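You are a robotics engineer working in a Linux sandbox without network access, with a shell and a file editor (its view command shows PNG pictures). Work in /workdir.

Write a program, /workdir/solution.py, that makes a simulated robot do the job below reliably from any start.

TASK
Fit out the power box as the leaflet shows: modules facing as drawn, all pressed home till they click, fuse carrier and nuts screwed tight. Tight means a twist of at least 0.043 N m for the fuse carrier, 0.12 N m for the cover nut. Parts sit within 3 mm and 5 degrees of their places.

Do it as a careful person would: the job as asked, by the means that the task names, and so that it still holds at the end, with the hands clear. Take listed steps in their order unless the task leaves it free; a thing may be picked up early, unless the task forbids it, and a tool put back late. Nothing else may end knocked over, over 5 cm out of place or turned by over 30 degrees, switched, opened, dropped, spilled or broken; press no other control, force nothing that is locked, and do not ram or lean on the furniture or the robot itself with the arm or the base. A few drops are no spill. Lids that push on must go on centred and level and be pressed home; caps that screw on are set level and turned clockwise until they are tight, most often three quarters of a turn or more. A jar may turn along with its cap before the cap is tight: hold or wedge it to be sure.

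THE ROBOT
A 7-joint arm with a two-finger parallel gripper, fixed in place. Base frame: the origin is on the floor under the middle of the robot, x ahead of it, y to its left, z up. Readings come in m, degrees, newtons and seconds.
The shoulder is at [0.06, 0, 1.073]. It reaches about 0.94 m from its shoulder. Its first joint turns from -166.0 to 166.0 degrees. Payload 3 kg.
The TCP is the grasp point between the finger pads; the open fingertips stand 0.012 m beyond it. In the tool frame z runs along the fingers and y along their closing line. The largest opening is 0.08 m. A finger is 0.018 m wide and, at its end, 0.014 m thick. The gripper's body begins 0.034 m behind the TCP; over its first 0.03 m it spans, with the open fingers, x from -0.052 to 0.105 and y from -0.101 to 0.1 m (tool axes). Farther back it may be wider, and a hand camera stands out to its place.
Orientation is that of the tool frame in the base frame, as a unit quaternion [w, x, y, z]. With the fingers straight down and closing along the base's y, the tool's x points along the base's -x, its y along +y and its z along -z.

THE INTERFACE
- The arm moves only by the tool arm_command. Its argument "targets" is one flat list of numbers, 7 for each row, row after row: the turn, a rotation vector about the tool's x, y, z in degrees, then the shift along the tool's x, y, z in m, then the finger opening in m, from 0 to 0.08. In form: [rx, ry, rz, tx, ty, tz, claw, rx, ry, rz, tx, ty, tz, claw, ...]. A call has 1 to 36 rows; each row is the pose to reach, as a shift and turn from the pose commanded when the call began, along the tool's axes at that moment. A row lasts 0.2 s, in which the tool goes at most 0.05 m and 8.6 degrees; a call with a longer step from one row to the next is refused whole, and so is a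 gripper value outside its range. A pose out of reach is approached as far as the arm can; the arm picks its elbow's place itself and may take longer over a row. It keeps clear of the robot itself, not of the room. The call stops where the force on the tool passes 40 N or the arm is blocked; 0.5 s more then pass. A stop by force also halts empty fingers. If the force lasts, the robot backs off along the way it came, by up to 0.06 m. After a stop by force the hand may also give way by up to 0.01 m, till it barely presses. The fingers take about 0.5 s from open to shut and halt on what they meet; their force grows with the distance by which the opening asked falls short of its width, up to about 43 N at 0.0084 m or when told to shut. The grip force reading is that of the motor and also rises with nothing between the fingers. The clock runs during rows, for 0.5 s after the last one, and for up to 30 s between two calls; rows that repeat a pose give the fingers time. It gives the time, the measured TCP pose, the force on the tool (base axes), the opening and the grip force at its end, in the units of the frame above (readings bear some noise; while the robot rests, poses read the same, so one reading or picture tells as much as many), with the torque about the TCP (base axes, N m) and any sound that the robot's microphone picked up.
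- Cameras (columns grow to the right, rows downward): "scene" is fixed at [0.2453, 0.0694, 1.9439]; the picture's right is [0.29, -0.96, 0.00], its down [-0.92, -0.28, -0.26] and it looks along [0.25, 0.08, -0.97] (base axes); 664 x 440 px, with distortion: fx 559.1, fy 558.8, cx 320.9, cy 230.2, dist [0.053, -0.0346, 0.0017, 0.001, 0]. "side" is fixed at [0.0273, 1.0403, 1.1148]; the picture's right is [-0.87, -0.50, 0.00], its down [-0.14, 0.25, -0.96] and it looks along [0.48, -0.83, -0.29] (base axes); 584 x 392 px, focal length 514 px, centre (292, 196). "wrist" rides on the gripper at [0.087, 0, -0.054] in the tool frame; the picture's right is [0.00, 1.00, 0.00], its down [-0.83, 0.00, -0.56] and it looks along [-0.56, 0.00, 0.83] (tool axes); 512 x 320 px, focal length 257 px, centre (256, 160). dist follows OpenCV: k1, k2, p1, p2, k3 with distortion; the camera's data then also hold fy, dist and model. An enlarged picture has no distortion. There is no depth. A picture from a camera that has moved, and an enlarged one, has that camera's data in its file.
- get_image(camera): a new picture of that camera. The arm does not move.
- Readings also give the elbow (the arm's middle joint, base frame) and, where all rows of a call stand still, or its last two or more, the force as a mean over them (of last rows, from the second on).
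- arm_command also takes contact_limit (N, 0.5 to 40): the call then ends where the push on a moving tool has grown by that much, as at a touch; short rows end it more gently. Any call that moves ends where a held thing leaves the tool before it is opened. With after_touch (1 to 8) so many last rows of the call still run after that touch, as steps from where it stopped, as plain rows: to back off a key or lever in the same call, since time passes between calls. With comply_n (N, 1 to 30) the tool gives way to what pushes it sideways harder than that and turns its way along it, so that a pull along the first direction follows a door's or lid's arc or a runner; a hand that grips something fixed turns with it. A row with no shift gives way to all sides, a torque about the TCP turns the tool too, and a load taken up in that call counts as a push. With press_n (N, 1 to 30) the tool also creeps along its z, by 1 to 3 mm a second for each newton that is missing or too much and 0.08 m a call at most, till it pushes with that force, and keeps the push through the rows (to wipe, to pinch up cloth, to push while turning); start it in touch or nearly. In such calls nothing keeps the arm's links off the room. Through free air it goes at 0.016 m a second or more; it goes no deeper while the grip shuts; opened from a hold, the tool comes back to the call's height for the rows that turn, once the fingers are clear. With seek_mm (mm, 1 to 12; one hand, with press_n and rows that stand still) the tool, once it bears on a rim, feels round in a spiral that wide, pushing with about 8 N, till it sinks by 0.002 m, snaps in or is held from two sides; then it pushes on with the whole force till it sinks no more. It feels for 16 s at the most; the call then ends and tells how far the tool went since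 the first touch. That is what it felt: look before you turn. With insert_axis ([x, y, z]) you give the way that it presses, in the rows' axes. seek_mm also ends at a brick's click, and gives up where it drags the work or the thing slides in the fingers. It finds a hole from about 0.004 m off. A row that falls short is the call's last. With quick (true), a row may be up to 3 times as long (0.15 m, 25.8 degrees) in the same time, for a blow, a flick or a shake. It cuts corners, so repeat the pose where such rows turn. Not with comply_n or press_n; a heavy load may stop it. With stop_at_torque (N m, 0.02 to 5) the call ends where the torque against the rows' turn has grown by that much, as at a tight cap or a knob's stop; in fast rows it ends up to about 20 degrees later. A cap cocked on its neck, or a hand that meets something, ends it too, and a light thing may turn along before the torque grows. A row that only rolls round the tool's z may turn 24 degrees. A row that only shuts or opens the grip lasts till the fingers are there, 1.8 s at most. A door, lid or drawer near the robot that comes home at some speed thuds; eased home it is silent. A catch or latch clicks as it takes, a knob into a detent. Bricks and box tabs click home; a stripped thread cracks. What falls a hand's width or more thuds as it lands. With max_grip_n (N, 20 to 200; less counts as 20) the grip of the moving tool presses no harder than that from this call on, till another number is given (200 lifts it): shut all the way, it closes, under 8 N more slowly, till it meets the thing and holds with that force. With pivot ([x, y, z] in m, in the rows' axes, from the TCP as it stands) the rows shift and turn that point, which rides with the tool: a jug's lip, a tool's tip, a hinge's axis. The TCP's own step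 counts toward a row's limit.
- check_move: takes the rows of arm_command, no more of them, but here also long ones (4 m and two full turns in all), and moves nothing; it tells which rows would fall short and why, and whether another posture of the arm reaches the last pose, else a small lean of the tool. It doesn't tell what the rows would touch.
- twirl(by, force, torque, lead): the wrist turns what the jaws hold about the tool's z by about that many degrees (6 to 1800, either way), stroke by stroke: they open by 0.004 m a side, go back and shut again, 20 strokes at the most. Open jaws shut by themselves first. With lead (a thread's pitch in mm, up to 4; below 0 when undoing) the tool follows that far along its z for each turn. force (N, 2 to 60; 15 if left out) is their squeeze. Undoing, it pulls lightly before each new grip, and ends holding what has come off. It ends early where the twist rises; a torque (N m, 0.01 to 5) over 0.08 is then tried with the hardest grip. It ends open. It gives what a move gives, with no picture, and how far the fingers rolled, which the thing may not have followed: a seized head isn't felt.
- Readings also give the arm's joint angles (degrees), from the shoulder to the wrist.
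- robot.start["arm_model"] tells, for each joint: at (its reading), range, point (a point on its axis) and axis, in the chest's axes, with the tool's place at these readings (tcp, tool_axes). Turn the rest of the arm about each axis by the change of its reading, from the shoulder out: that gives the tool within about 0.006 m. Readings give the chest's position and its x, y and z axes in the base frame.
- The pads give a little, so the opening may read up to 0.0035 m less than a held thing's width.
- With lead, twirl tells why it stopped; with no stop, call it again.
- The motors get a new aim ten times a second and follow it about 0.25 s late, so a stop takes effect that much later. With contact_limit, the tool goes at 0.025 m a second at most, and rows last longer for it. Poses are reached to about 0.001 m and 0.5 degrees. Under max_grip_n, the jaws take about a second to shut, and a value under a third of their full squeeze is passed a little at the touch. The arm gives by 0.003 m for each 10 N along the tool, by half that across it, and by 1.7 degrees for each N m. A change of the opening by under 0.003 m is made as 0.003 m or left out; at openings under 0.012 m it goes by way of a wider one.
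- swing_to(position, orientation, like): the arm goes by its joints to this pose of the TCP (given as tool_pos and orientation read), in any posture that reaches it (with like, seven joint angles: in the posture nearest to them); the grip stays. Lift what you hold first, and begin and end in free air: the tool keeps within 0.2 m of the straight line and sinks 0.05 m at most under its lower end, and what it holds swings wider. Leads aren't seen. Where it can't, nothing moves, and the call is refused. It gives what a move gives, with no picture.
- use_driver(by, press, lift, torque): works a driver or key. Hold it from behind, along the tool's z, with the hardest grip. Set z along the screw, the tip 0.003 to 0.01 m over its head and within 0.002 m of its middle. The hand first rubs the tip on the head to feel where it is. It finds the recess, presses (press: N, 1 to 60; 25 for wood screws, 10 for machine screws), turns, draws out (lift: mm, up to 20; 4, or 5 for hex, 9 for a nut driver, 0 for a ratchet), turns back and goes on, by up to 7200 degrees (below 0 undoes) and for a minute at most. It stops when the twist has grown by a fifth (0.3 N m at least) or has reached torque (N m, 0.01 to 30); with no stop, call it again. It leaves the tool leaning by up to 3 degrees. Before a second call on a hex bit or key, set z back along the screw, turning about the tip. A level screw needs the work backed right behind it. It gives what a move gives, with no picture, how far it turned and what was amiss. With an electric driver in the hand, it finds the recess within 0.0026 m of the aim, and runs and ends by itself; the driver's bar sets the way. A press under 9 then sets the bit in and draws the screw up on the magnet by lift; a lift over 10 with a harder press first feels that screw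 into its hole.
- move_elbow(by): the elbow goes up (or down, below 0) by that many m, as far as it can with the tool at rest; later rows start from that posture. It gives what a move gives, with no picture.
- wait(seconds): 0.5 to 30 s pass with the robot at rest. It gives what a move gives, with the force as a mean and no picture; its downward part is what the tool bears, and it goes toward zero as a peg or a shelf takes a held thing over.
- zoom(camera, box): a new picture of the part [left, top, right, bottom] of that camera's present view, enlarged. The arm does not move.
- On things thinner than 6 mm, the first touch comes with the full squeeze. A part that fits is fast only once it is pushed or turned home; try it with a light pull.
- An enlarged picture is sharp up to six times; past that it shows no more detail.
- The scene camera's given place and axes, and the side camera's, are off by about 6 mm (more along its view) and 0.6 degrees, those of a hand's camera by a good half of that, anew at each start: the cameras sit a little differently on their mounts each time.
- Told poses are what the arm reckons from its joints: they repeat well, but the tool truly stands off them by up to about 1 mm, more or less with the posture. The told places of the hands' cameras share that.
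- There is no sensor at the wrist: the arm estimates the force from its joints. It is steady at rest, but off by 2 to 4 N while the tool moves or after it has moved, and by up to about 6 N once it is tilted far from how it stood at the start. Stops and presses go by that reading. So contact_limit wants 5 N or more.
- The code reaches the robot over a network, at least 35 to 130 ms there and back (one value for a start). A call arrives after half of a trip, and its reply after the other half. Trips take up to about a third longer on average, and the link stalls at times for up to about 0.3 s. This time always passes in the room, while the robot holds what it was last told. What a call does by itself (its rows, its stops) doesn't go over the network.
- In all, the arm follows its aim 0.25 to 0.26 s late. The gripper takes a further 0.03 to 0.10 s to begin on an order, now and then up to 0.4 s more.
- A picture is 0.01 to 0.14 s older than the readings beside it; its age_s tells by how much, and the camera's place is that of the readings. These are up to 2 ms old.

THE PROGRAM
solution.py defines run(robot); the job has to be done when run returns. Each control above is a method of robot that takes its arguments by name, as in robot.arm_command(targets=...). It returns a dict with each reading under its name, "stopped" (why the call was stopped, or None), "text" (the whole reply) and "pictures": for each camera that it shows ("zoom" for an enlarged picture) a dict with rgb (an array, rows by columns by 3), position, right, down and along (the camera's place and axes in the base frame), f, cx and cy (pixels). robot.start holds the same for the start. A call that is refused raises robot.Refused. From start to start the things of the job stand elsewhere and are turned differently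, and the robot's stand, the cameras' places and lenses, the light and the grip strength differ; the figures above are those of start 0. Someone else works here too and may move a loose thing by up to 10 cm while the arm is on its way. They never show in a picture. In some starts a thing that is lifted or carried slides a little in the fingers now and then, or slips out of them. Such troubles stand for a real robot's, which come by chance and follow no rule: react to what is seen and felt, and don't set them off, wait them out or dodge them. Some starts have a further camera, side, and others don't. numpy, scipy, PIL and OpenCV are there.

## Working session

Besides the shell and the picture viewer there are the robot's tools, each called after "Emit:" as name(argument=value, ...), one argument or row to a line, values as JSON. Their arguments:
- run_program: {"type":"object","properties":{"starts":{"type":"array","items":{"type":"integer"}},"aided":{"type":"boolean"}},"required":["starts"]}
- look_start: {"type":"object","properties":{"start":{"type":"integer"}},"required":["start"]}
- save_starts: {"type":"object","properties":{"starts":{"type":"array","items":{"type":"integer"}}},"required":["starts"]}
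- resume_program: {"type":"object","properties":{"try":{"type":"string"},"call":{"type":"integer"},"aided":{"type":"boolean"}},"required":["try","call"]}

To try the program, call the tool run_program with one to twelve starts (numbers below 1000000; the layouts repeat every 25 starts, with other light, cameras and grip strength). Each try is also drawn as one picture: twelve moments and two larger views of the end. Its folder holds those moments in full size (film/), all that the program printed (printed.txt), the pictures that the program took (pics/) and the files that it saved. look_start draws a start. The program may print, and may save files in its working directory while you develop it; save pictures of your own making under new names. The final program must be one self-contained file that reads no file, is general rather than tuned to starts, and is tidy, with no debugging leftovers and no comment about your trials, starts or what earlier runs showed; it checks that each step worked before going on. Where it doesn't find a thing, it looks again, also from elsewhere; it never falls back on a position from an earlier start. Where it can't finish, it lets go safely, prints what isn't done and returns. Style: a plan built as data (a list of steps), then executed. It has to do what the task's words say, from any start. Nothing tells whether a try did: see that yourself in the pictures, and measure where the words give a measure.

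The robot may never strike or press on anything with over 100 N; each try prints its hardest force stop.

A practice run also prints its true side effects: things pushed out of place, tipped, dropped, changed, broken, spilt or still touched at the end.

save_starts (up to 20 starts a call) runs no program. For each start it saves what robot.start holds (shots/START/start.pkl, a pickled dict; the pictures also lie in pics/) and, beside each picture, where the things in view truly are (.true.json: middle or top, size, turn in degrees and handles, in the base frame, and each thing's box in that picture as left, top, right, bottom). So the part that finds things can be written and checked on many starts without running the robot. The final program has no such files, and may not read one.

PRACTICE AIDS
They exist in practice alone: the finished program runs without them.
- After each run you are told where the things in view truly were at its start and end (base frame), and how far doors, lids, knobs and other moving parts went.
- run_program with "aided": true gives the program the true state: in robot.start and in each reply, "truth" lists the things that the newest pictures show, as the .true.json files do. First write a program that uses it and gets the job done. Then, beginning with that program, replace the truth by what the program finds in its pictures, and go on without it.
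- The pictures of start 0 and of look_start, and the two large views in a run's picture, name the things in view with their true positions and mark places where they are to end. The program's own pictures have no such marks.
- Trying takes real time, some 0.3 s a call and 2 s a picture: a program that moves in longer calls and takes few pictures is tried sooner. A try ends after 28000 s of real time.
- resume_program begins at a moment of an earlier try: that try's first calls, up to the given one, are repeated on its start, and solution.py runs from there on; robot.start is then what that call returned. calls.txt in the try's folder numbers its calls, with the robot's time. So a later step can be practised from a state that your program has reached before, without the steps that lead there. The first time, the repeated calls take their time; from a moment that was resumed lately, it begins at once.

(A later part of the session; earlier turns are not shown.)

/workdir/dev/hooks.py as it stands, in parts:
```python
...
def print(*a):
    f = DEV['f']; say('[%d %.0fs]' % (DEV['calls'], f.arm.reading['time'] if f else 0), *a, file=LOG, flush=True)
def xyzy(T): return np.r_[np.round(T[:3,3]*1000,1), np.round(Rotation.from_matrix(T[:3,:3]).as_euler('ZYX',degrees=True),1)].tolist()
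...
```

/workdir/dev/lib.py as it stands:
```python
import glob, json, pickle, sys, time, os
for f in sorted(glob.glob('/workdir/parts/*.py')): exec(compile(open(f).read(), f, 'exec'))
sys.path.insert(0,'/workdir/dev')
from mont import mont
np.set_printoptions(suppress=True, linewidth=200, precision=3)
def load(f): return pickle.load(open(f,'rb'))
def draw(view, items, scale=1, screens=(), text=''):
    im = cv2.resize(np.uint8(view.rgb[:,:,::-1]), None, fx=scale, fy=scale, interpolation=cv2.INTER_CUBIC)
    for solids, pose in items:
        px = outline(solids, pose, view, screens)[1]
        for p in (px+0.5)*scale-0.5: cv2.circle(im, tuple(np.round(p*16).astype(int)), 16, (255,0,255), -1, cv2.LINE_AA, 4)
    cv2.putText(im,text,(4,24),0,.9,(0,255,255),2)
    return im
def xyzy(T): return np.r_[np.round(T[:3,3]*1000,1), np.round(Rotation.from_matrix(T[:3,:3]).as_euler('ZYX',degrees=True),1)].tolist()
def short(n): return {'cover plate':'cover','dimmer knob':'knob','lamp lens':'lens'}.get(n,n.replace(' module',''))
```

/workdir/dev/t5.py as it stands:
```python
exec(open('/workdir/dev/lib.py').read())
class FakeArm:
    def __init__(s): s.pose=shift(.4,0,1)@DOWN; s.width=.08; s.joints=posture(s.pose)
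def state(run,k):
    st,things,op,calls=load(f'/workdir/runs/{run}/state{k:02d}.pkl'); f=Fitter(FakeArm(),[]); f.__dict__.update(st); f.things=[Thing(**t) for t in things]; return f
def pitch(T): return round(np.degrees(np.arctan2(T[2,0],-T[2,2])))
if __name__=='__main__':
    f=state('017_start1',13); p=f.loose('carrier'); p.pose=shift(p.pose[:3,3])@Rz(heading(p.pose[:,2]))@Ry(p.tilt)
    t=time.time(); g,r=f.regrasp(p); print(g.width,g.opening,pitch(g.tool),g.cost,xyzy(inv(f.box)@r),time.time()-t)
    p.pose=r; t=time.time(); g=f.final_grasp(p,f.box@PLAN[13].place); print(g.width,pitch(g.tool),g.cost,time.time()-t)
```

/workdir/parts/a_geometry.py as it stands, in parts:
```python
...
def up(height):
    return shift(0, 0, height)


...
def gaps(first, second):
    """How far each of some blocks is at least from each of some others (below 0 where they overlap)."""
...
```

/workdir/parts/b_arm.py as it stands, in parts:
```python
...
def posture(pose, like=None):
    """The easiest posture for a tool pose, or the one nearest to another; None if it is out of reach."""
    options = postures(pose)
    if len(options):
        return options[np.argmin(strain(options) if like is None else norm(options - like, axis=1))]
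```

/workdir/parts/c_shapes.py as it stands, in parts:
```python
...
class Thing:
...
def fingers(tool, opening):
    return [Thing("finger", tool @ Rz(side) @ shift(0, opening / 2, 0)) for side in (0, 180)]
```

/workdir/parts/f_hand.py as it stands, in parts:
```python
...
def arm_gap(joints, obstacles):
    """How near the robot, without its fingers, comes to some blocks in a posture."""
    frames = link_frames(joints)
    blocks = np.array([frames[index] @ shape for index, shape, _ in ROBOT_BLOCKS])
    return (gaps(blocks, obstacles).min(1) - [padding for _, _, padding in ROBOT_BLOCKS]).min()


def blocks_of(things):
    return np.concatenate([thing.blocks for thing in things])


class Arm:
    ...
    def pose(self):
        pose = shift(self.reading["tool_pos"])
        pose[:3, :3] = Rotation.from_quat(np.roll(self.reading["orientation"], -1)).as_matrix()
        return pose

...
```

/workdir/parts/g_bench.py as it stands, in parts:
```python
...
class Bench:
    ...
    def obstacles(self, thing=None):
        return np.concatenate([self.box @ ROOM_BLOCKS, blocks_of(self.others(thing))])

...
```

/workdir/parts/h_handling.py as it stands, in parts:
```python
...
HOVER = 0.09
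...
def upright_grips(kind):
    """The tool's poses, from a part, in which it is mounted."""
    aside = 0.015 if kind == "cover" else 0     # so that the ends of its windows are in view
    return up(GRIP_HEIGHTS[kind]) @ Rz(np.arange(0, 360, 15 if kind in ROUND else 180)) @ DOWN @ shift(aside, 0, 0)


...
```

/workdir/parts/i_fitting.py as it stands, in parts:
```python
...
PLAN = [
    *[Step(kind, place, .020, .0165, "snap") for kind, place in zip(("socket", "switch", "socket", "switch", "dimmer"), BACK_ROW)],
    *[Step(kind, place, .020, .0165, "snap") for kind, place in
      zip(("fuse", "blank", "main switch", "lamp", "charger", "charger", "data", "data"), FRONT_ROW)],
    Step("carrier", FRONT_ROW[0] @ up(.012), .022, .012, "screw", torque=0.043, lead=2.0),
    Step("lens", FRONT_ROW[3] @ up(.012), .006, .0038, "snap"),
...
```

Emit:
run_program(
  starts=[1,2,4,6,7,8,11,12,13,15],
)

```text
start 1: the program ran to its end; ended at 3607 s after 2109 calls; force stops 0; side effects: none; picture: runs/027_start1/film.png
truly, at the start (base frame, m): cover plate middle [0.13, -0.588, 0.753], turned -137.0 degrees; socket module middle [0.273, -0.208, 0.756], turned 96.0 degrees; switch module middle [0.478, -0.262, 0.75], turned -127.0 degrees; socket module middle [0.639, -0.176, 0.756], turned -61.0 degrees; switch module middle [0.415, -0.054, 0.75], turned -171.0 degrees; dimmer module middle [0.783, -0.262, 0.76], turned 115.0 degrees; fuse module middle [0.313, -0.128, 0.751], turned -160.0 degrees; blank module middle [0.587, -0.244, 0.75], turned 40.0 degrees; main switch module middle [0.588, -0.354, 0.75], turned -166.0 degrees; lamp module middle [0.517, -0.026, 0.751], turned -147.0 degrees; charger module middle [0.446, 0.027, 0.75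], turned -152.0 degrees; charger module middle [0.701, -0.101, 0.75], turned -63.0 degrees; data module middle [0.722, 0.013, 0.75], turned 162.0 degrees; data module middle [0.554, -0.171, 0.75], turned -38.0 degrees; dimmer knob middle [0.042, -0.364, 0.776], turned 151.0 degrees; lamp lens middle [0.02, -0.404, 0.774], turned 151.0 degrees
truly, at the end (base frame, m): cover plate middle [0.342, -0.22, 0.795], turned -122.0 degrees; socket module middle [0.425, -0.327, 0.781], turned -135.0 degrees; switch module middle [0.352, -0.401, 0.783], turned -135.0 degrees; socket module middle [0.376, -0.376, 0.781], turned -135.0 degrees; switch module middle [0.401, -0.352, 0.783], turned -135.0 degrees; dimmer module middle [0.327, -0.425, 0.786], turned -135.0 degrees; fuse module middle [0.378, -0.264, 0.781], turned 46.0 degrees; blank module middle [0.362, -0.281, 0.781], turned 45.0 degrees; main switch module middle [0.346, -0.297, 0.783], turned -135.0 degrees; lamp module middle [0.33, -0.313, 0.784], turned -135.0 degrees; charger module middle [0.313, -0.33, 0.781], turned -135.0 degrees; charger module middle [0.297, -0.346, 0.781], turned -135.0 degrees; data module middle [0.265, -0.378, 0.781], turned -135.0 degrees; data module middle [0.281, -0.362, 0.781], turned -135.0 degrees; dimmer knob middle [0.327, -0.425, 0.805], turned 140.0 degrees; lamp lens middle [0.33, -0.313, 0.804], turned -89.0 degrees

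start 2: the program ran to its end; ended at 4510 s after 2738 calls; force stops 0; side effects: none; picture: runs/027_start2/film.png
truly, at the start (base frame, m): cover plate middle [0.727, -0.416, 0.753], turned 0.0 degrees; socket module middle [0.656, 0.145, 0.756], turned -167.0 degrees; switch module middle [0.487, 0.403, 0.75], turned 93.0 degrees; socket module middle [0.435, 0.184, 0.756], turned -116.0 degrees; switch module middle [0.491, -0.159, 0.75], turned 32.0 degrees; dimmer module middle [0.72, 0.428, 0.76], turned 5.0 degrees; fuse module middle [0.583, 0.156, 0.751], turned 119.0 degrees; blank module middle [0.752, 0.15, 0.75], turned -42.0 degrees; main switch module middle [0.629, 0.489, 0.75], turned -123.0 degrees; lamp module middle [0.707, 0.28, 0.751], turned 147.0 degrees; charger module middle [0.556, 0.38, 0.75], turned -110.0 degrees; charger module middle [0.784, 0.269, 0.75], turned -55.0 degrees; data module middle [0.741, 0.355, 0.75], turned 89.0 degrees; data module middle [0.442, 0.046, 0.75], turned 9.0 degrees; dimmer knob middle [0.504, -0.277, 0.776], turned -167.0 degrees; lamp lens middle [0.514, -0.321, 0.774], turned -167.0 degrees
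truly, at the end (base frame, m): cover plate middle [0.607, 0.109, 0.79], turned 108.0 degrees; socket module middle [0.682, -0.05, 0.781], turned -90.0 degrees; switch module middle [0.683, -0.085, 0.783], turned -90.0 degrees; socket module middle [0.682, 0.019, 0.781], turned -90.0 degrees; switch module middle [0.683, -0.016, 0.783], turned -90.0 degrees; dimmer module middle [0.682, -0.119, 0.786], turned -90.0 degrees; fuse module middle [0.604, 0.03, 0.781], turned 90.0 degrees; blank module middle [0.603, 0.007, 0.781], turned -90.0 degrees; main switch module middle [0.605, -0.016, 0.783], turned -90.0 degrees; lamp module middle [0.605, -0.039, 0.784], turned -90.0 degrees; charger module middle [0.605, -0.062, 0.781], turned -90.0 degrees; charger module middle [0.605, -0.085, 0.781], turned 90.0 degrees; data module middle [0.604, -0.131, 0.781], turned -90.0 degrees; data module middle [0.605, -0.108, 0.781], turned -90.0 degrees; dimmer knob middle [0.682, -0.119, 0.805], turned -156.0 degrees; lamp lens middle [0.605, -0.039, 0.804], turned -10.0 degrees

start 4: the program ran to its end; ended at 2655 s after 1282 calls; force stops 0; side effects: none; picture: runs/027_start4/film.png
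truly, at the start (base frame, m): cover plate middle [0.57, 0.171, 0.753], turned 131.0 degrees; socket module middle [0.187, 0.783, 0.756], turned -34.0 degrees; switch module middle [-0.055, 0.618, 0.75], turned -7.0 degrees; socket module middle [0.281, 0.639, 0.756], turned -109.0 degrees; switch module middle [0.164, 0.699, 0.75], turned 101.0 degrees; dimmer module middle [0.076, 0.763, 0.76], turned 89.0 degrees; fuse module middle [0.201, 0.568, 0.751], turned -32.0 degrees; blank module middle [0.028, 0.56, 0.75], turned -14.0 degrees; main switch module middle [0.104, 0.582, 0.75], turned 163.0 degrees; lamp module middle [0.248, 0.278, 0.751], turned 53.0 degrees; charger module middle [0.188, 0.47, 0.75], turned 23.0 degrees; charger module middle [0.186, 0.357, 0.75], turned -116.0 degrees; data module middle [0.117, 0.424, 0.75], turned 49.0 degrees; data module middle [-0.022, 0.501, 0.75], turned 19.0 degrees; dimmer knob middle [0.358, 0.171, 0.776], turned -135.0 degrees; lamp lens middle [0.39, 0.139, 0.774], turned -135.0 degrees
truly, at the end (base frame, m): cover plate middle [0.57, 0.171, 0.753], turned 131.0 degrees; socket module middle [0.376, 0.447, 0.781], turned -45.0 degrees; switch module middle [0.352, 0.472, 0.783], turned -45.0 degrees; socket module middle [0.327, 0.496, 0.781], turned -45.0 degrees; switch module middle [0.431, 0.402, 0.765], turned -140.0 degrees; dimmer module middle [0.076, 0.763, 0.76], turned 89.0 degrees; fuse module middle [0.201, 0.568, 0.751], turned -32.0 degrees; blank module middle [0.028, 0.56, 0.75], turned -14.0 degrees; main switch module middle [0.104, 0.582, 0.75], turned 163.0 degrees; lamp module middle [0.248, 0.278, 0.751], turned 53.0 degrees; charger module middle [0.188, 0.47, 0.75], turned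 23.0 degrees; charger module middle [0.186, 0.357, 0.75], turned -116.0 degrees; data module middle [0.117, 0.424, 0.75], turned 49.0 degrees; data module middle [-0.022, 0.501, 0.75], turned 19.0 degrees; dimmer knob middle [0.358, 0.171, 0.776], turned -135.0 degrees; lamp lens middle [0.39, 0.139, 0.774], turned -135.0 degrees

start 6: the program ran to its end; ended at 1670 s after 1047 calls; force stops 0; side effects: none; picture: runs/027_start6/film.png
truly, at the start (base frame, m): cover plate middle [0.671, 0.255, 0.753], turned -80.0 degrees; socket module middle [0.077, 0.554, 0.756], turned -47.0 degrees; switch module middle [0.162, 0.507, 0.75], turned -122.0 degrees; socket module middle [0.261, 0.791, 0.756], turned -43.0 degrees; switch module middle [0.159, 0.686, 0.75], turned 53.0 degrees; dimmer module middle [0.321, 0.583, 0.76], turned -84.0 degrees; fuse module middle [0.096, 0.434, 0.751], turned 2.0 degrees; blank module middle [0.265, 0.631, 0.75], turned -70.0 degrees; main switch module middle [0.334, 0.269, 0.75], turned -38.0 degrees; lamp module middle [0.227, 0.461, 0.751], turned 148.0 degrees; charger module middle [-0.041, 0.619, 0.75], turned -35.0 degrees; charger module middle [0.245, 0.553, 0.75], turned 92.0 degrees; data module middle [0.126, 0.606, 0.75], turned 17.0 degrees; data module middle [0.084, 0.771, 0.75], turned -24.0 degrees; dimmer knob middle [0.471, 0.178, 0.776], turned -141.0 degrees; lamp lens middle [0.499, 0.143, 0.774], turned -141.0 degrees
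truly, at the end (base frame, m): cover plate middle [0.324, 0.377, 0.793], turned -51.0 degrees; socket module middle [0.398, 0.496, 0.781], turned -45.0 degrees; switch module middle [0.423, 0.472, 0.783], turned -45.0 degrees; socket module middle [0.447, 0.447, 0.781], turned -45.0 degrees; switch module middle [0.472, 0.423, 0.783], turned -45.0 degrees; dimmer module middle [0.496, 0.398, 0.786], turned -45.0 degrees; fuse module middle [0.335, 0.449, 0.781], turned -45.0 degrees; blank module middle [0.351, 0.433, 0.781], turned -45.0 degrees; main switch module middle [0.367, 0.417, 0.783], turned -45.0 degrees; lamp module middle [0.384, 0.4, 0.784], turned -45.0 degrees; charger module middle [0.417, 0.368, 0.781], turned 135.0 degrees; charger module middle [0.4, 0.384, 0.781], turned 135.0 degrees; data module middle [0.433, 0.351, 0.781], turned -45.0 degrees; data module middle [0.449, 0.335, 0.781], turned -45.0 degrees; dimmer knob middle [0.496, 0.398, 0.805], turned -142.0 degrees; lamp lens middle [0.384, 0.4, 0.804], turned -6.0 degrees

start 7: the program ran to its end; ended at 5267 s after 2565 calls; force stops 0; side effects: none; picture: runs/027_start7/film.png
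truly, at the start (base frame, m): cover plate middle [0.156, -0.63, 0.753], turned 34.0 degrees; socket module middle [0.406, -0.086, 0.756], turned 55.0 degrees; switch module middle [0.544, -0.435, 0.75], turned 49.0 degrees; socket module middle [0.526, -0.114, 0.756], turned -38.0 degrees; switch module middle [0.351, -0.152, 0.75], turned 67.0 degrees; dimmer module middle [0.748, -0.009, 0.76], turned 138.0 degrees; fuse module middle [0.673, -0.112, 0.751], turned 47.0 degrees; blank module middle [0.253, -0.352, 0.75], turned -167.0 degrees; main switch module middle [0.617, -0.036, 0.75], turned -130.0 degrees; lamp module middle [0.563, 0.01, 0.751], turned -91.0 degrees; charger module middle [0.574, -0.167, 0.75], turned -41.0 degrees; charger module middle [0.465, -0.003, 0.75], turned 119.0 degrees; data module middle [0.651, 0.033, 0.75], turned 5.0 degrees; data module middle [0.632, -0.208, 0.75], turned 125.0 degrees; dimmer knob middle [0.105, -0.443, 0.776], turned 119.0 degrees; lamp lens middle [0.066, -0.465, 0.774], turned 119.0 degrees
truly, at the end (base frame, m): cover plate middle [0.384, -0.384, 0.798], turned -135.0 degrees; socket module middle [0.46, -0.363, 0.781], turned -135.0 degrees; switch module middle [0.387, -0.436, 0.783], turned -135.0 degrees; socket module middle [0.412, -0.412, 0.781], turned -135.0 degrees; switch module middle [0.436, -0.387, 0.783], turned -135.0 degrees; dimmer module middle [0.363, -0.46, 0.786], turned -135.0 degrees; fuse module middle [0.413, -0.299, 0.781], turned 45.0 degrees; blank module middle [0.397, -0.316, 0.781], turned 45.0 degrees; main switch module middle [0.381, -0.332, 0.783], turned -135.0 degrees; lamp module middle [0.365, -0.349, 0.784], turned 45.0 degrees; charger module middle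 [0.332, -0.381, 0.781], turned 45.0 degrees; charger module middle [0.349, -0.365, 0.781], turned 45.0 degrees; data module middle [0.316, -0.397, 0.781], turned -135.0 degrees; data module middle [0.3, -0.414, 0.781], turned -135.0 degrees; dimmer knob middle [0.363, -0.46, 0.805], turned -66.0 degrees; lamp lens middle [0.365, -0.349, 0.804], turned 37.0 degrees

start 8: the program ran to its end; ended at 1600 s after 994 calls; force stops 0; side effects: none; picture: runs/027_start8/film.png
truly, at the start (base frame, m): cover plate middle [0.708, 0.259, 0.753], turned 110.0 degrees; socket module middle [0.224, 0.479, 0.756], turned 9.0 degrees; switch module middle [0.528, 0.559, 0.75], turned 23.0 degrees; socket module middle [0.128, 0.752, 0.756], turned 64.0 degrees; switch module middle [0.328, 0.364, 0.75], turned -166.0 degrees; dimmer module middle [0.028, 0.612, 0.76], turned -126.0 degrees; fuse module middle [0.088, 0.658, 0.751], turned -125.0 degrees; blank module middle [0.239, 0.76, 0.75], turned 158.0 degrees; main switch module middle [0.23, 0.669, 0.75], turned -59.0 degrees; lamp module middle [0.163, 0.432, 0.751], turned -80.0 degrees; charger module middle [0.004, 0.737, 0.75], turned 134.0 degrees; charger module middle [0.42, 0.694, 0.75], turned 7.0 degrees; data module middle [0.35, 0.736, 0.75], turned 144.0 degrees; data module middle [0.166, 0.559, 0.75], turned 33.0 degrees; dimmer knob middle [0.451, 0.234, 0.776], turned -142.0 degrees; lamp lens middle [0.479, 0.199, 0.774], turned -142.0 degrees
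truly, at the end (base frame, m): cover plate middle [0.337, 0.58, 0.815], turned 126.0 degrees; socket module middle [0.363, 0.602, 0.781], turned -45.0 degrees; switch module middle [0.436, 0.529, 0.783], turned -45.0 degrees; socket module middle [0.411, 0.553, 0.781], turned -45.0 degrees; switch module middle [0.387, 0.578, 0.783], turned -45.0 degrees; dimmer module middle [0.46, 0.504, 0.786], turned -45.0 degrees; fuse module middle [0.299, 0.555, 0.781], turned 135.0 degrees; blank module middle [0.316, 0.539, 0.781], turned -45.0 degrees; main switch module middle [0.332, 0.523, 0.783], turned -45.0 degrees; lamp module middle [0.349, 0.506, 0.784], turned -45.0 degrees; charger module middle [0.365, 0.49, 0.781], turned -45.0 degrees; charger module middle [0.381, 0.474, 0.781], turned 135.0 degrees; data module middle [0.414, 0.441, 0.781], turned -45.0 degrees; data module middle [0.397, 0.458, 0.781], turned -45.0 degrees; dimmer knob middle [0.46, 0.504, 0.805], turned 53.0 degrees; lamp lens middle [0.349, 0.506, 0.804], turned 170.0 degrees

start 11: the program ran to its end; ended at 4964 s after 1845 calls; force stops 1, the hardest at 40 N; side effects: none; picture: runs/027_start11/film.png
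truly, at the start (base frame, m): cover plate middle [0.568, -0.292, 0.753], turned 83.0 degrees; socket module middle [0.322, 0.2, 0.756], turned 34.0 degrees; switch module middle [0.619, 0.197, 0.75], turned -56.0 degrees; socket module middle [0.498, 0.313, 0.756], turned 108.0 degrees; switch module middle [0.435, 0.42, 0.75], turned -152.0 degrees; dimmer module middle [0.507, 0.539, 0.76], turned -145.0 degrees; fuse module middle [0.325, 0.071, 0.751], turned 86.0 degrees; blank module middle [0.545, 0.227, 0.75], turned 46.0 degrees; main switch module middle [0.369, 0.489, 0.75], turned -72.0 degrees; lamp module middle [0.619, -0.032, 0.751], turned 134.0 degrees; charger module middle [0.396, 0.284, 0.75], turned -16.0 degrees; charger module middle [0.441, 0.202, 0.75], turned 145.0 degrees; data module middle [0.604, 0.115, 0.75], turned 119.0 degrees; data module middle [0.307, -0.053, 0.75], turned 104.0 degrees; dimmer knob middle [0.336, -0.235, 0.776], turned -172.0 degrees; lamp lens middle [0.343, -0.28, 0.774], turned -172.0 degrees
truly, at the end (base frame, m): cover plate middle [0.493, 0.0, 0.798], turned 90.0 degrees; socket module middle [0.532, 0.069, 0.781], turned -90.0 degrees; switch module middle [0.533, -0.035, 0.783], turned -90.0 degrees; socket module middle [0.532, 0.0, 0.781], turned -90.0 degrees; switch module middle [0.533, 0.034, 0.783], turned -90.0 degrees; dimmer module middle [0.532, -0.069, 0.786], turned -90.0 degrees; fuse module middle [0.454, 0.08, 0.781], turned 90.0 degrees; blank module middle [0.455, 0.057, 0.781], turned 90.0 degrees; main switch module middle [0.455, 0.034, 0.783], turned -90.0 degrees; lamp module middle [0.454, 0.011, 0.784], turned 90.0 degrees; charger module middle [0.455, -0.035, 0.781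], turned 90.0 degrees; charger module middle [0.455, -0.012, 0.781], turned -90.0 degrees; data module middle [0.454, -0.081, 0.781], turned -91.0 degrees; data module middle [0.454, -0.058, 0.781], turned -90.0 degrees; dimmer knob middle [0.532, -0.069, 0.805], turned 173.0 degrees; lamp lens middle [0.454, 0.011, 0.804], turned -52.0 degrees

start 12: the program ran to its end; ended at 1524 s after 835 calls; force stops 11, the hardest at 42 N; side effects: none; picture: runs/027_start12/film.png
truly, at the start (base frame, m): cover plate middle [0.687, -0.392, 0.753], turned 176.0 degrees; socket module middle [0.466, 0.372, 0.756], turned 90.0 degrees; switch module middle [0.386, -0.038, 0.75], turned -18.0 degrees; socket module middle [0.465, 0.158, 0.756], turned 17.0 degrees; switch module middle [0.387, 0.41, 0.75], turned 26.0 degrees; dimmer module middle [0.543, 0.26, 0.76], turned -8.0 degrees; fuse module middle [0.396, 0.262, 0.751], turned -119.0 degrees; blank module middle [0.626, 0.202, 0.75], turned 137.0 degrees; main switch module middle [0.641, 0.422, 0.75], turned -97.0 degrees; lamp module middle [0.745, 0.228, 0.751], turned -134.0 degrees; charger module middle [0.504, 0.499, 0.75], turned 13.0 degrees; charger module middle [0.698, 0.295, 0.75], turned -100.0 degrees; data module middle [0.571, 0.4, 0.75], turned -105.0 degrees; data module middle [0.442, 0.067, 0.75], turned -1.0 degrees; dimmer knob middle [0.443, -0.21, 0.776], turned 180.0 degrees; lamp lens middle [0.443, -0.255, 0.774], turned -180.0 degrees
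truly, at the end (base frame, m): cover plate middle [0.687, -0.392, 0.753], turned 176.0 degrees; socket module middle [0.632, 0.0, 0.781], turned -90.0 degrees; switch module middle [0.633, 0.035, 0.784], turned -90.0 degrees; socket module middle [0.632, 0.069, 0.781], turned -90.0 degrees; switch module middle [0.633, -0.034, 0.783], turned -90.0 degrees; dimmer module middle [0.632, -0.069, 0.786], turned -90.0 degrees; fuse module middle [0.554, 0.08, 0.781], turned 90.0 degrees; blank module middle [0.555, 0.057, 0.781], turned -90.0 degrees; main switch module middle [0.555, 0.035, 0.783], turned -90.0 degrees; lamp module middle [0.555, 0.012, 0.784], turned 90.0 degrees; charger module middle [0.555, -0.012, 0.781], turned 90.0 degrees; charger module middle [0.555, -0.035, 0.781], turned 90.0 degrees; data module middle [0.555, -0.08, 0.781], turned -90.0 degrees; data module middle [0.555, -0.058, 0.781], turned -90.0 degrees; dimmer knob middle [0.443, -0.21, 0.776], turned -180.0 degrees; lamp lens middle [0.446, 0.034, 0.747], turned -39.0 degrees

start 13: the program ran to its end; ended at 3839 s after 1792 calls; force stops 0; side effects: none; picture: runs/027_start13/film.png
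truly, at the start (base frame, m): cover plate middle [0.768, 0.27, 0.753], turned -58.0 degrees; socket module middle [0.387, 0.292, 0.756], turned -149.0 degrees; switch module middle [0.453, 0.608, 0.75], turned -66.0 degrees; socket module middle [0.3, 0.552, 0.756], turned -17.0 degrees; switch module middle [0.21, 0.533, 0.75], turned -124.0 degrees; dimmer module middle [0.3, 0.832, 0.76], turned -31.0 degrees; fuse module middle [0.147, 0.594, 0.751], turned 108.0 degrees; blank module middle [0.375, 0.659, 0.75], turned -36.0 degrees; main switch module middle [0.065, 0.769, 0.75], turned -54.0 degrees; lamp module middle [0.281, 0.766, 0.751], turned 47.0 degrees; charger module middle [0.244, 0.465, 0.75], turned -178.0 degrees; charger module middle [0.033, 0.59, 0.75], turned -159.0 degrees; data module middle [0.173, 0.77, 0.75], turned -126.0 degrees; data module middle [0.115, 0.491, 0.75], turned 165.0 degrees; dimmer knob middle [0.5, 0.178, 0.776], turned -144.0 degrees; lamp lens middle [0.526, 0.142, 0.774], turned -144.0 degrees
truly, at the end (base frame, m): cover plate middle [0.768, 0.27, 0.753], turned -58.0 degrees; socket module middle [0.433, 0.531, 0.781], turned -45.0 degrees; switch module middle [0.535, 0.434, 0.765], turned -149.0 degrees; socket module middle [0.482, 0.482, 0.781], turned -45.0 degrees; switch module middle [0.458, 0.507, 0.783], turned -45.0 degrees; dimmer module middle [0.3, 0.832, 0.76], turned -31.0 degrees; fuse module middle [0.147, 0.594, 0.751], turned 108.0 degrees; blank module middle [0.375, 0.659, 0.75], turned -36.0 degrees; main switch module middle [0.065, 0.769, 0.75], turned -54.0 degrees; lamp module middle [0.281, 0.766, 0.751], turned 47.0 degrees; charger module middle [0.244, 0.465, 0.75], turned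 -178.0 degrees; charger module middle [0.033, 0.59, 0.75], turned -159.0 degrees; data module middle [0.173, 0.77, 0.75], turned -126.0 degrees; data module middle [0.115, 0.491, 0.75], turned 165.0 degrees; dimmer knob middle [0.5, 0.178, 0.776], turned -144.0 degrees; lamp lens middle [0.526, 0.142, 0.774], turned -144.0 degrees

start 15: the program ran to its end; ended at 1079 s after 669 calls; force stops 0; side effects: none; picture: runs/027_start15/film.png
truly, at the start (base frame, m): cover plate middle [0.569, -0.185, 0.753], turned -86.0 degrees; socket module middle [0.759, 0.349, 0.756], turned 27.0 degrees; switch module middle [0.491, 0.478, 0.75], turned 28.0 degrees; socket module middle [0.648, 0.623, 0.756], turned -54.0 degrees; switch module middle [0.344, 0.466, 0.75], turned -89.0 degrees; dimmer module middle [0.662, 0.398, 0.76], turned 15.0 degrees; fuse module middle [0.464, 0.349, 0.751], turned -101.0 degrees; blank module middle [0.61, 0.523, 0.75], turned -172.0 degrees; main switch module middle [0.471, 0.284, 0.75], turned -36.0 degrees; lamp module middle [0.544, 0.411, 0.751], turned -86.0 degrees; charger module middle [0.354, 0.353, 0.75], turned -29.0 degrees; charger module middle [0.65, 0.282, 0.75], turned 22.0 degrees; data module middle [0.419, 0.533, 0.75], turned 68.0 degrees; data module middle [0.378, 0.2, 0.75], turned -87.0 degrees; dimmer knob middle [0.339, -0.09, 0.776], turned 178.0 degrees; lamp lens middle [0.338, -0.135, 0.774], turned 178.0 degrees
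truly, at the end (base frame, m): cover plate middle [0.569, -0.185, 0.753], turned -86.0 degrees; socket module middle [0.582, 0.169, 0.781], turned -90.0 degrees; switch module middle [0.583, 0.065, 0.783], turned -90.0 degrees; socket module middle [0.582, 0.1, 0.781], turned -90.0 degrees; switch module middle [0.583, 0.134, 0.783], turned -90.0 degrees; dimmer module middle [0.582, 0.031, 0.786], turned -90.0 degrees; fuse module middle [0.504, 0.18, 0.781], turned -90.0 degrees; blank module middle [0.505, 0.157, 0.781], turned 90.0 degrees; main switch module middle [0.504, 0.134, 0.783], turned -90.0 degrees; lamp module middle [0.505, 0.111, 0.784], turned -90.0 degrees; charger module middle [0.505, 0.089, 0.781], turned -90.0 degrees; charger module middle [0.505, 0.065, 0.781], turned 90.0 degrees; data module middle [0.505, 0.02, 0.794], turned -90.0 degrees; data module middle [0.505, 0.042, 0.781], turned -90.0 degrees; dimmer knob middle [0.339, -0.09, 0.776], turned 178.0 degrees; lamp lens middle [0.338, -0.135, 0.774], turned 178.0 degrees
```

```bash
cd /workdir; for d in runs/027_*; do echo "== $(basename $d) $(grep -c CONFIRM $d/log.txt) done; $(tail -n 2 $d/log.txt | head -1 | cut -c1-100)"; grep -E "try [0-9]+:|Traceback|Error" $d/log.txt | sed -E 's/^\[([0-9]+) [0-9]+s\]/\1/; s/try [0-9]+: //; s/the hand was stopped: (stopped in row [0-9]+: )?//' | cut -c1-70 | awk '{k=$0; sub(/^[0-9]+ /,"",k); if(k==p){n++} else {if(n>0)printf " (x%d more)",n; printf "%s%s", (NR>1?"; ":""), $0; n=0}; p=k} END{if(n>0)printf " (x%d more)",n; print ""}'; done > /tmp/s.txt; cat /tmp/s.txt; cat > dev/sm.sh <<'EOF'
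#!/bin/bash
for d in /workdir/runs/$1_*; do echo "== $(basename $d) $(grep -c CONFIRM $d/log.txt) done; $(tail -n 2 $d/log.txt | head -1 | cut -c1-70)"; grep -E "try [0-9]+:|Traceback|Error" $d/log.txt | sed -E 's/^\[([0-9]+) [0-9]+s\]/\1/; s/try [0-9]+: //; s/the hand was stopped: (stopped in row [0-9]+: )?//' | cut -c1-70 | awk '{k=$0; sub(/^[0-9]+ /,"",k); if(k==p){n++} else {if(n>0)printf " (x%d more)",n; printf "%s%s", (NR>1?"; ":""), $0; n=0}; p=k} END{if(n>0)printf " (x%d more)",n; print ""}'; done
EOF
```

```text
== 027_start1 16 done; [2108 3607s] Not done: cover, nut, nut
199 switch, injected drop; 540 switch, the switch could not be brought into the hand (x2 more); 1548 charger, injected drop; 1708 carrier, injected drop; 1748 carrier, the carrier didn't go into its place; 1863 cover, injected drop; 1888 cover, there is no way to take the cover (x8 more)
== 027_start11 18 done; [1842 4964s] Not done: nut
100 switch, injected drop; 463 charger, injected drop; 713 knob, injected drop; 957 knob, the knob could not be brought into the hand (x1 more); 1294 cover, injected drop; 1421 nut, injected drop; 1459 nut, the nut didn't go into its place; 1544 nut, the turning was stopped: the grip shut on nothing; 1551 nut, the nut is no longer in its place; 1612 nut, the nut could not be brought into the hand (x5 more)
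== 027_start12 14 done; [835 1524s] Not done: lens, knob, cover, nut, nut
286 blank, injected drop; 531 data, injected drop; 583 data, the jaws missed the data; 675 lens, injected drop; 731 lens, the lens didn't click (x8 more)
== 027_start13 3 done; [1792 3838s] Not done: switch, dimmer, fuse, blank, main switch, lamp, charger, charger, data, data,
49 socket, injected drop; 151 socket, the hand met something on its way down to the socket; 242 switch, injected drop; 401 switch, the switch is not to be found (x8 more)
== 027_start15 12 done; [669 1079s] Not done: data, carrier, lens, knob, cover, nut, nut
65 socket, injected drop; 311 fuse, injected drop; 658 data, the data can't be reached in its place (x9 more)
== 027_start2 16 done; [2738 4509s] Not done: cover, nut, nut
47 socket, the jaws missed the socket; 136 switch, injected drop; 457 lamp, injected drop; 686 lens, injected drop; 752 knob, injected drop; 813 cover, injected drop; 1028 cover, the cover could not be brought into the hand (x8 more)
== 027_start4 3 done; [1282 2655s] Not done: switch, dimmer, fuse, blank, main switch, lamp, charger, charger, data, data,
43 socket, the jaws missed the socket; 155 switch, the held thing left the tool; the commanded pose is now th (x1 more); 244 switch, injected drop; 384 switch, the switch is not to be found (x6 more)
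== 027_start6 16 done; [1047 1670s] Not done: cover, nut, nut
73 switch, the jaws missed the switch; 276 fuse, injected drop; 369 blank, injected drop; 788 cover, injected drop; 816 cover, there is no way to take the cover (x8 more)
== 027_start7 19 done; [2565 5267s] The power box is fitted out.
310 blank, injected drop; 587 blank, the blank is not to be found (x2 more); 1895 blank, the blank has left the hand; 2159 data, injected drop; 2299 lens, injected drop; 2332 lens, there is no way to take the lens (x1 more); 2429 cover, injected drop; 2493 nut, injected drop
== 027_start8 16 done; [994 1600s] Not done: cover, nut, nut
106 switch, injected drop; 443 charger, injected drop; 605 data, the held thing left the tool; the commanded pose is now the ; 707 lens, injected drop; 789 cover, injected drop; 811 cover, there is no way to take the cover (x8 more)
```

```bash
cd /workdir && cat > dev/sl.sh <<'EOF'
#!/bin/bash
# sl.sh RUN_startS A B
awk -v a=$2 -v b=$3 '{n=substr($1,2)+0} n>=a && n<=b' /workdir/runs/$1/log.txt | sed -E 's/^\[([0-9]+) [0-9]+s\] +/\1 /' | cut -c1-${4:-150}
EOF
chmod +x dev/sl.sh; dev/sl.sh 027_start15 610 660; echo; dev/sl.sh 027_start12 675 745 | grep -v "box seen"
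```

```text
610 saw data 7505 [-250.4, -150.1, -25.0, 46.5, 0.2, 0.1] 
612 touch short by -0.6 [-1.4  0.9  0.4]
614 picked data width 44.0 of 45.0 pitch -0 cost 0.2
616 in hand [1.0, 0.0, 12.7, 0.1, 0.0, -180.0] moved [-0.4 -0.  -0.5] [-0.3  0.1  0.2] gain 135
618 in hand [0.7, -0.2, 15.3, 0.2, 0.4, -179.9] moved [ 0.4 -0.3  2.7] [-0.1  0.3  0.1] gain 130
619 box seen [-0.5, 0.1, -0.1, -0.0, 0.0, 0.0]
620 touch short by 6.1 [ 0.3  0.1 -2.6]
621 > arm_command  | snap
621 press 15  [ 0.1  0.2 -4.5] [-1.3  0.5  8.9]
621 ease [-1.3  0.5  8.9] [-1.3  0.5  8.9] 0.0
624 box seen [-0.8, 0.7, -0.4, -0.0, 0.0, -0.1]
624 CONFIRM data 6731 gain 98 [-0.1  0.1  0. ] [0.2 0.4 0. ]
624 STEP 12 data real 1804
626 saw data 7299 [-430.1, -128.3, -33.1, 158.1, -80.9, 0.2] 
628 touch short by 0.0 [-0.2 -2.  -0.4]
630 picked data width 45.0 of 45.0 pitch -25 cost 0.5
634 touch short by 5.2 [ 0.4 -0.8  0.8]
634 ease [ 0.4 -0.8  0.8] [ 0.4 -0.8  0.8] 0.0
636 set down [-350.0, -100.0, -25.0, -130.2, -0.1, -0.1] pitch 56
637 saw data 5934 [-350.0, -99.1, -25.0, -130.6, -0.1, -0.1] 
639 saw data 7489 [-350.6, -100.2, -25.0, -130.8, -0.2, -0.0] 
641 touch short by -0.8 [-0.3 -2.6  0.9]
643 picked data width 44.2 of 45.0 pitch -0 cost 0.2
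646 in hand [-0.5, -0.3, 11.9, -179.8, -0.1, -179.6] moved [-0.3  0.3 -0.9] [-0.4 -0.1  0.3] gain 130
648 in hand [-0.3, -0.2, 11.4, -179.9, 0.9, -179.6] moved [ 0.2 -0.  -0.5] [-0.   0.9 -0.1] gain 125
649 box seen [0.6, 0.7, -0.1, -0.0, -0.0, -0.2]
651 in hand [-0.5, -0.3, 11.7, -179.9, 0.4, -179.6] moved [-0.3  0.1  0.3] [ 0.  -0.5  0.1] gain 110
652 box seen [0.3, 0.7, 0.1, -0.2, -0.0, -0.3]
654 in hand [-0.9, -0.2, 12.0, -179.8, 0.2, -179.6] moved [-0.4 -0.   0.4] [-0.  -0.2  0. ] gain 113
655 box seen [0.4, 0.7, -0.2, -0.2, -0.0, -0.3]
656 touch short by 11.5 [0.1 0.7 0.9]
656 ease [0.1 0.7 0.9] [0.1 0.7 0.9] 0.0
658 data, try 1: the data can't be reached in its place
658 WITHDRAW None 0.0522 [80.3, -38.9, 115.0, -179.9, 0.3, -179.2]
659 STEP 12 data real 1873
659 data, try 2: the data can't be reached in its place
659 WITHDRAW None 0.0522 [80.2, -38.6, 114.9, -179.9, 0.2, -179.1]
660 STEP 12 data real 1874
660 data, try 3: the data can't be reached in its place
660 WITHDRAW None 0.0522 [80.2, -38.7, 114.9, -179.9, 0.2, -179.1]

675 lens, try 1: injected drop
675 WITHDRAW None 0.0801 [-9.5, -17.9, 52.9, -6.0, -0.2, 179.6]
679 saw cover 36349 [392.6, 95.4, -45.0, -94.0, 0.0, -0.1] 
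679 saw rack 37001 [300.8, -148.4, -17.0, 180.0, -0.1, -0.0] 
680 saw nut 1034 [390.6, -148.3, -17.1, 90.2, -0.0, 0.0] 
681 saw nut 994 [345.6, -148.0, -17.0, 90.2, -0.1, 0.1] 
682 saw lens -422 [255.7, -143.7, -17.0, 90.3, -0.0, 0.1] REJECTED
683 saw knob 863 [210.9, -148.7, -16.9, 90.5, -0.0, 0.1] 
684 odd swing [-32.1  11.2  -4.4  76.6  -7.3 102.8 -37.3] [  1.3 -11.   -1.2 102.8  -0.1 101.5   0.5] [  1.4 -11.1  -1.3 102.9  -0.2 101.3   0.5] 7.6
691 saw lens 1582 [-7.1, 3.6, 11.0, 90.3, -0.0, -179.9] 
691 SURVEY () missing []
691 STEP 14 lens real 1978
692 odd swing [ -12.6    1.9    4.4  124.4    5.8   54.7 -101.7] [  3.2  12.   -2.2 145.8   0.6  -2.7   0.5] [  4.6  12.   -2.7 145.8   5.   -3.   -3.
693 saw lens 1089 [-6.4, 6.0, 11.0, 90.2, -0.1, -179.9] 
694 odd swing [  4.6  12.   -2.7 145.8   5.   -3.   -3.1] [ -8.   20.1  10.4 126.6  -2.6  34.6 -87.5] [ -8.4  20.1  10.8 126.6  -2.9  34.5 -87.3] 5.0
695 odd swing [  4.6  12.   -2.7 145.8   5.   -3.   -3.1] [ -20.7   28.2   23.4  107.3  -10.2   72.2 -172. ] [ -21.2   28.3   24.   107.3  -10.4   72.
696 saw lens 1138 [-5.9, -1.1, -1.5, 90.2, -0.1, 0.1] 
698 saw lens 1109 [-5.7, 0.4, -1.5, 90.4, -0.1, 0.0] 
700 touch short by 0.5 [1.  0.6 0. ]
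702 picked lens width 12.6 of 13.5 pitch -0 cost 1.6
705 in hand [1.7, 0.1, 14.3, 0.2, 0.7, 180.0] moved [-1.3  0.1 -0.7] [ 0.   0.7 -0. ] gain 16
707 in hand [2.6, 0.1, 14.2, 0.2, 5.9, -180.0] moved [-0.9 -0.  -0.2] [-0.   5.2  0. ] gain 13
710 in hand [3.4, 0.1, 14.0, 0.2, 9.4, 180.0] moved [-0.8 -0.  -0.1] [ 0.   3.5 -0. ] gain 14
713 in hand [3.0, 0.1, 14.1, 0.2, 9.2, 180.0] moved [0.4 0.1 0. ] [ 0.  -0.2 -0. ] gain 16
715 touch short by 3.6 [-1.   0.3  1.4]
716 press 9 SEEK [-3.   3.5 -3.5] [1.8 0.5 1.2]
716 ease [1.8 0.5 1.2] [1.8 0.5 1.2] 0.0
721 touch short by 2.5 [ 0.9  1.  -0.1]
722 press 15  [ 0.5 -0.1 -0.2] [-4.2  1.1 13.2]
723 press 22  [0. 0. 0.] [-4.6  1.6 20. ]
724 press 30  [0.3 0.  0. ] [-6.8  1.7 25.9]
725 press 30  [ 0.1 -0.1  0. ] [-8.   1.5 29.5]
730 ease [-0.5 -0.9  6.4] [-0.5 -0.9  6.4] 0.0
731 lens, try 2: the lens didn't click
731 WITHDRAW None 0.0 [-10.7, -37.8, 125.5, -150.0, -0.2, 179.9]
732 STEP 14 lens real 2084
735 touch short by 2.8 [ 0.4 -0.5  6.2]
736 press 15  [ 1.2 -1.3 -0.3] [ 1.1 -2.4 13.4]
737 press 22  [-0.2 -0.4 -6.9] [-0.1  0.   1.8]
738 press 30  [ 0.2 -0.4 -0.5] [-9.5  0.1 29.9]
739 press 30  [0. 0. 0.] [-9.8  0.  30.3]
742 ease [-0.6 -0.8  5.4] [-0.6 -0.8  5.4] 0.0
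743 lens, try 3: the lens didn't click
743 WITHDRAW None 0.0 [-8.6, -37.1, 118.9, -135.3, 0.1, 179.9]
744 STEP 14 lens real 2111
```

```bash
cd /workdir && cat dev/mont.py | head -20; cat > dev/ov.py <<'EOF'
import sys,glob,cv2,numpy as np
# ov.py OUT RUN:call,call ... ; overlays side by side
ims=[]
for a in sys.argv[2:]:
    run,calls=a.split(':')
    for c in calls.split(','):
        for f in sorted(glob.glob('/workdir/runs/%s/o%04d_*.jpg'%(run,int(c))))[:1]:
            im=cv2.imread(f); ims.append(cv2.resize(im,(384,240),interpolation=cv2.INTER_AREA))
n=min(4,len(ims)); ims+=[0*ims[0]]*(-len(ims)%n)
cv2.imwrite('/workdir/v/%s.png'%sys.argv[1],np.vstack([np.hstack(ims[i:i+n]) for i in range(0,len(ims),n)]))
EOF
python dev/ov.py a 027_start12:691,693,696,698,705,707,713,714
cat > /tmp/t.py <<'EOF'
exec(open('/workdir/dev/t5.py').read().split("if __name__")[0])
f=state('027_start15',12); f.things=[t for t in f.things if t.kind!='data' or t.mounted]
part=Thing('data',f.box@PLAN[12].place,mounted=True); f.things.append(part)
for tool in part.pose@up(.024-.0135)@upright_grips('data'):
    j=posture(tool); a=posture(up(HOVER)@tool,j); ob=f.obstacles(part)
    print(j,a,arm_gap(j,ob),arm_gap(a,ob),gaps(blocks_of(fingers(tool,0)),ob[1:]).min())
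print([(t.kind,xyzy(inv(f.box)@t.pose)[:3]) for t in f.things if not t.mounted])
EOF
python /tmp/t.py
```

```text
import sys, cv2, numpy as np
def mont(files, out, cols=3, w=640):
    ims=[]
    for f in files:
        im = cv2.imread(f) if isinstance(f,str) else f
        im = cv2.resize(im,(w,int(round(im.shape[0]*w/im.shape[1]))),interpolation=cv2.INTER_CUBIC if w>im.shape[1] else cv2.INTER_AREA)
        if isinstance(f,str): cv2.putText(im,f.split('/')[-1][:-4],(4,16),0,0.55,(0,255,255),1,cv2.LINE_AA)
        ims.append(im)
    h=max(i.shape[0] for i in ims)
    ims=[np.pad(i,((0,h-i.shape[0]),(0,0),(0,0))) for i in ims]
    while len(ims)%cols: ims.append(ims[0]*0)
    cv2.imwrite(out,np.vstack([np.hstack(ims[i:i+cols]) for i in range(0,len(ims),cols)]))
if __name__=='__main__':
    mont(sys.argv[3:], '/workdir/v/a.png', int(sys.argv[1]), int(sys.argv[2]))
[ 29.259  16.589 -23.105 146.803  19.783  18.885  78.5  ] [ 80.977   0.736 -78.315 147.981   1.1    31.833  92.   ] 0.032999999999186694 0.12299970401974009 0.002999999999727287
[  1.801  14.914   0.554 147.43   -0.936  17.616 -86.5  ] [-66.158   0.405  68.554 147.981  -0.982  31.831 -86.5  ] 0.032999999999185806 0.12299970401973953 0.0029999999997272833
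[('cover', [286.1, 27.9, -45.0]), ('rack', [280.9, -205.1, -17.0]), ('nut', [371.0, -208.0, -17.2]), ('nut', [326.2, -206.8, -17.1]), ('lens', [236.7, -204.1, -16.9]), ('knob', [191.6, -202.9, -16.8]), ('carrier', [307.0, -138.5, -37.6])]
```

View /workdir/v/a.png

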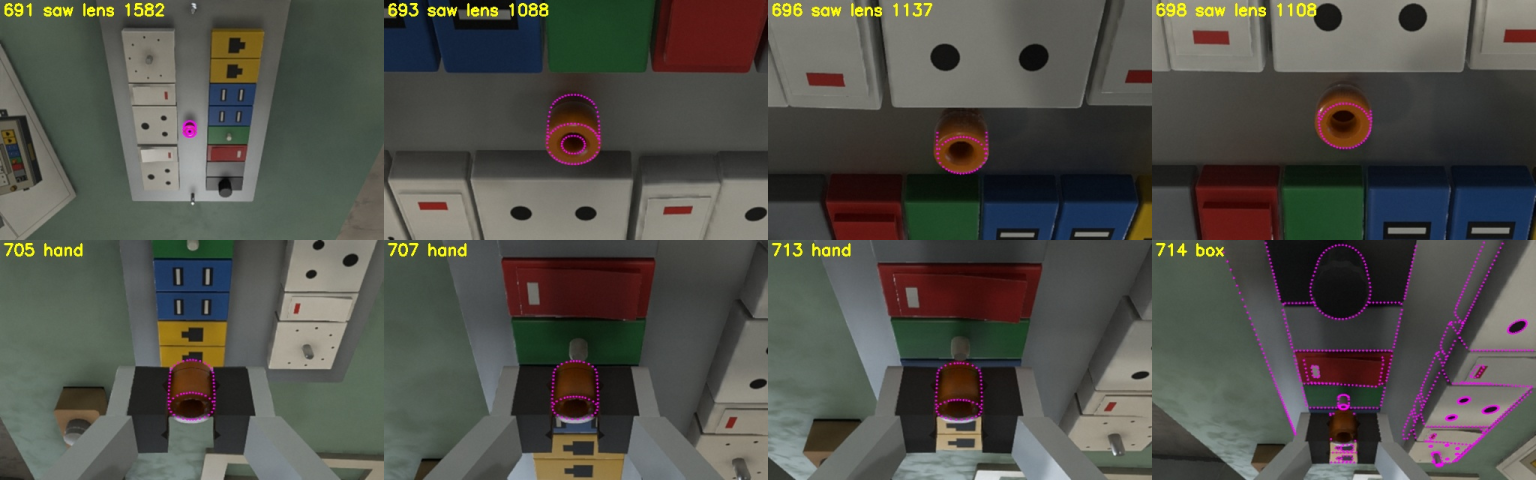

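```bash
cd /workdir && dev/sl.sh 027_start11 1421 1575 130 | grep -v -E "box seen|odd swing|saw rack|REJECTED|ease" | head -60; python dev/ov.py a 027_start11:1441,1443,1445,1447,1449,1451,1453,1455,1457,1556,1557,1558,1559
```

```text
1421 nut, try 1: injected drop
1421 WITHDRAW None 0.0798 [99.3, 4.8, 67.2, -160.0, -0.4, 179.6]
1438 saw nut 2044 [91.1, 6.6, 23.7, 90.0, 0.1, -179.9] 
1438 SURVEY () missing []
1438 STEP 18 nut real 4719
1440 saw nut 1004 [91.9, 7.7, 8.9, 90.0, 0.1, 0.1] 
1442 saw nut 1215 [91.9, 8.4, 8.9, 89.5, 0.1, 0.1] 
1444 touch short by 0.3 [-0.3  1.4  2.4]
1446 picked nut width 16.0 of 17.5 pitch -0 cost 1.0
1448 in hand [0.9, 1.0, 18.2, -150.1, -5.2, -179.9] moved [ 1.  -0.4 -0. ] [-0.  -5.5  0. ] gain 33
1450 in hand [1.0, 0.8, 18.2, -150.1, -6.0, -179.9] moved [0.1 0.2 0. ] [ 0.  -0.7  0. ] gain 36
1453 in hand [1.1, 0.9, 18.2, -150.1, -5.9, -179.9] moved [ 0.1 -0.1 -0. ] [-0.   0.1  0. ] gain 38
1456 in hand [0.7, 0.8, 18.2, -150.1, -6.0, -179.9] moved [-0.4 -0.1  0. ] [-0.  -0.1  0. ] gain 37
1458 touch short by 11.5 [-0.5  2.2  3.8]
1459 press 9 SEEK [-0.9  0.6  0.3] [ 0.2 -2.5 11.3]
1459 nut, try 2: the nut didn't go into its place
1459 WITHDRAW nut 0.0158 [104.9, -0.5, 36.4, -1.1, -5.9, -179.9]
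1461 in hand [0.9, 0.7, 18.2, -150.0, -6.0, -179.9] moved [ 0.1  0.1 -0. ] [0. 0. 0.] gain 34
1464 touch short by 5.1 [1.8 1.3 1.7]
1466 set down [250.0, -0.0, -45.0, 120.0, 0.1, 0.1] pitch 6
1474 saw nut 1395 [251.5, -0.5, -45.2, 90.0, 0.1, 0.0] 
1479 SURVEY () missing []
1479 STEP 18 nut real 4836
1482 saw nut 1618 [252.1, -1.2, -30.2, 90.7, -1.6, -177.3] 
1485 saw nut 1548 [251.0, 0.5, -45.2, 90.4, 0.1, 0.0] 
1488 saw nut 1436 [252.2, -1.1, -30.4, 90.6, 0.1, -179.8] 
1491 saw nut 1548 [251.4, -1.8, -30.4, 90.2, -0.0, -180.0] 
1493 touch short by 0.4 [-1.2 -1.8  1.3]
1495 picked nut width 16.8 of 17.5 pitch -25 cost 1.4
1499 touch short by 4.8 [ 0.1 -0.2 -1.8]
1501 set down [257.0, 0.0, -32.7, -0.2, 70.1, 179.7] pitch 45
1502 saw nut 1387 [262.7, 5.4, -36.3, -108.6, 89.9, 68.1] 
1506 saw nut 1425 [249.2, 5.0, -36.3, -141.3, 89.8, -144.4] 
1510 saw nut 1428 [263.0, 4.8, -36.3, -87.5, 89.9, 88.4] 
1514 saw nut 1584 [257.9, 5.5, -45.0, 89.9, 0.1, 0.1] 
1517 saw nut 1315 [256.7, 5.3, -45.0, 90.1, 0.1, 0.0] 
1519 touch short by 0.8 [-0.1  1.4  1.1]
1521 picked nut width 15.5 of 17.5 pitch -0 cost 0.4
1524 in hand [0.6, -2.1, 17.6, 104.7, -20.3, -179.9] moved [ 2.  -0.  -1.2] [  0.1 -20.7   0. ] gain 30
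1526 in hand [0.8, -2.5, 17.4, 104.7, -20.3, 179.9] moved [ 0.4 -0.1 -0. ] [0.1 0.1 0. ] gain 30
1529 in hand [1.0, -2.9, 17.3, 104.8, -20.5, 179.9] moved [ 0.5 -0.   0. ] [ 0.1 -0.2  0. ] gain 30
1532 in hand [0.8, -2.7, 17.3, 104.8, -19.7, 179.8] moved [-0.3  0.1 -0. ] [0.1 0.8 0. ] gain 31
1534 touch short by 10.5 [ 0.8 -0.2  4.8]
1535 press 9 SEEK [ 9.   4.  -8.3] [0.2 0.5 3.8]
1541 touch short by -0.0 [ 1.6 -0.9 -1.8]
1543 press 5  [0.2 0.1 0. ] [0.7 0.5 3.3]
1544 nut, try 3: the turning was stopped: the grip shut on nothing
1544 WITHDRAW None 0.0 [108.4, -0.0, 31.8, -25.0, 0.5, 179.5]
1545 STEP 18 nut real 5206
1550 touch short by -0.1 [ 1.2 -1.6 -1.3]
1551 nut, try 4: the nut is no longer in its place
1551 WITHDRAW None 0.0 [107.8, 0.5, 30.0, 135.1, 0.1, 180.0]
1561 saw nut 1801 [188.0, -11.4, -36.4, -124.8, 89.9, 96.2] 
1566 SURVEY () missing []
1566 STEP 18 nut real 5243
1569 saw nut 1415 [187.0, -11.2, -36.4, -116.2, 89.9, 105.4] 
1571 touch short by -0.6 [-0.8  1.3 -0.1]
1573 picked nut width 16.0 of 17.5 pitch 45 cost 1.9
```

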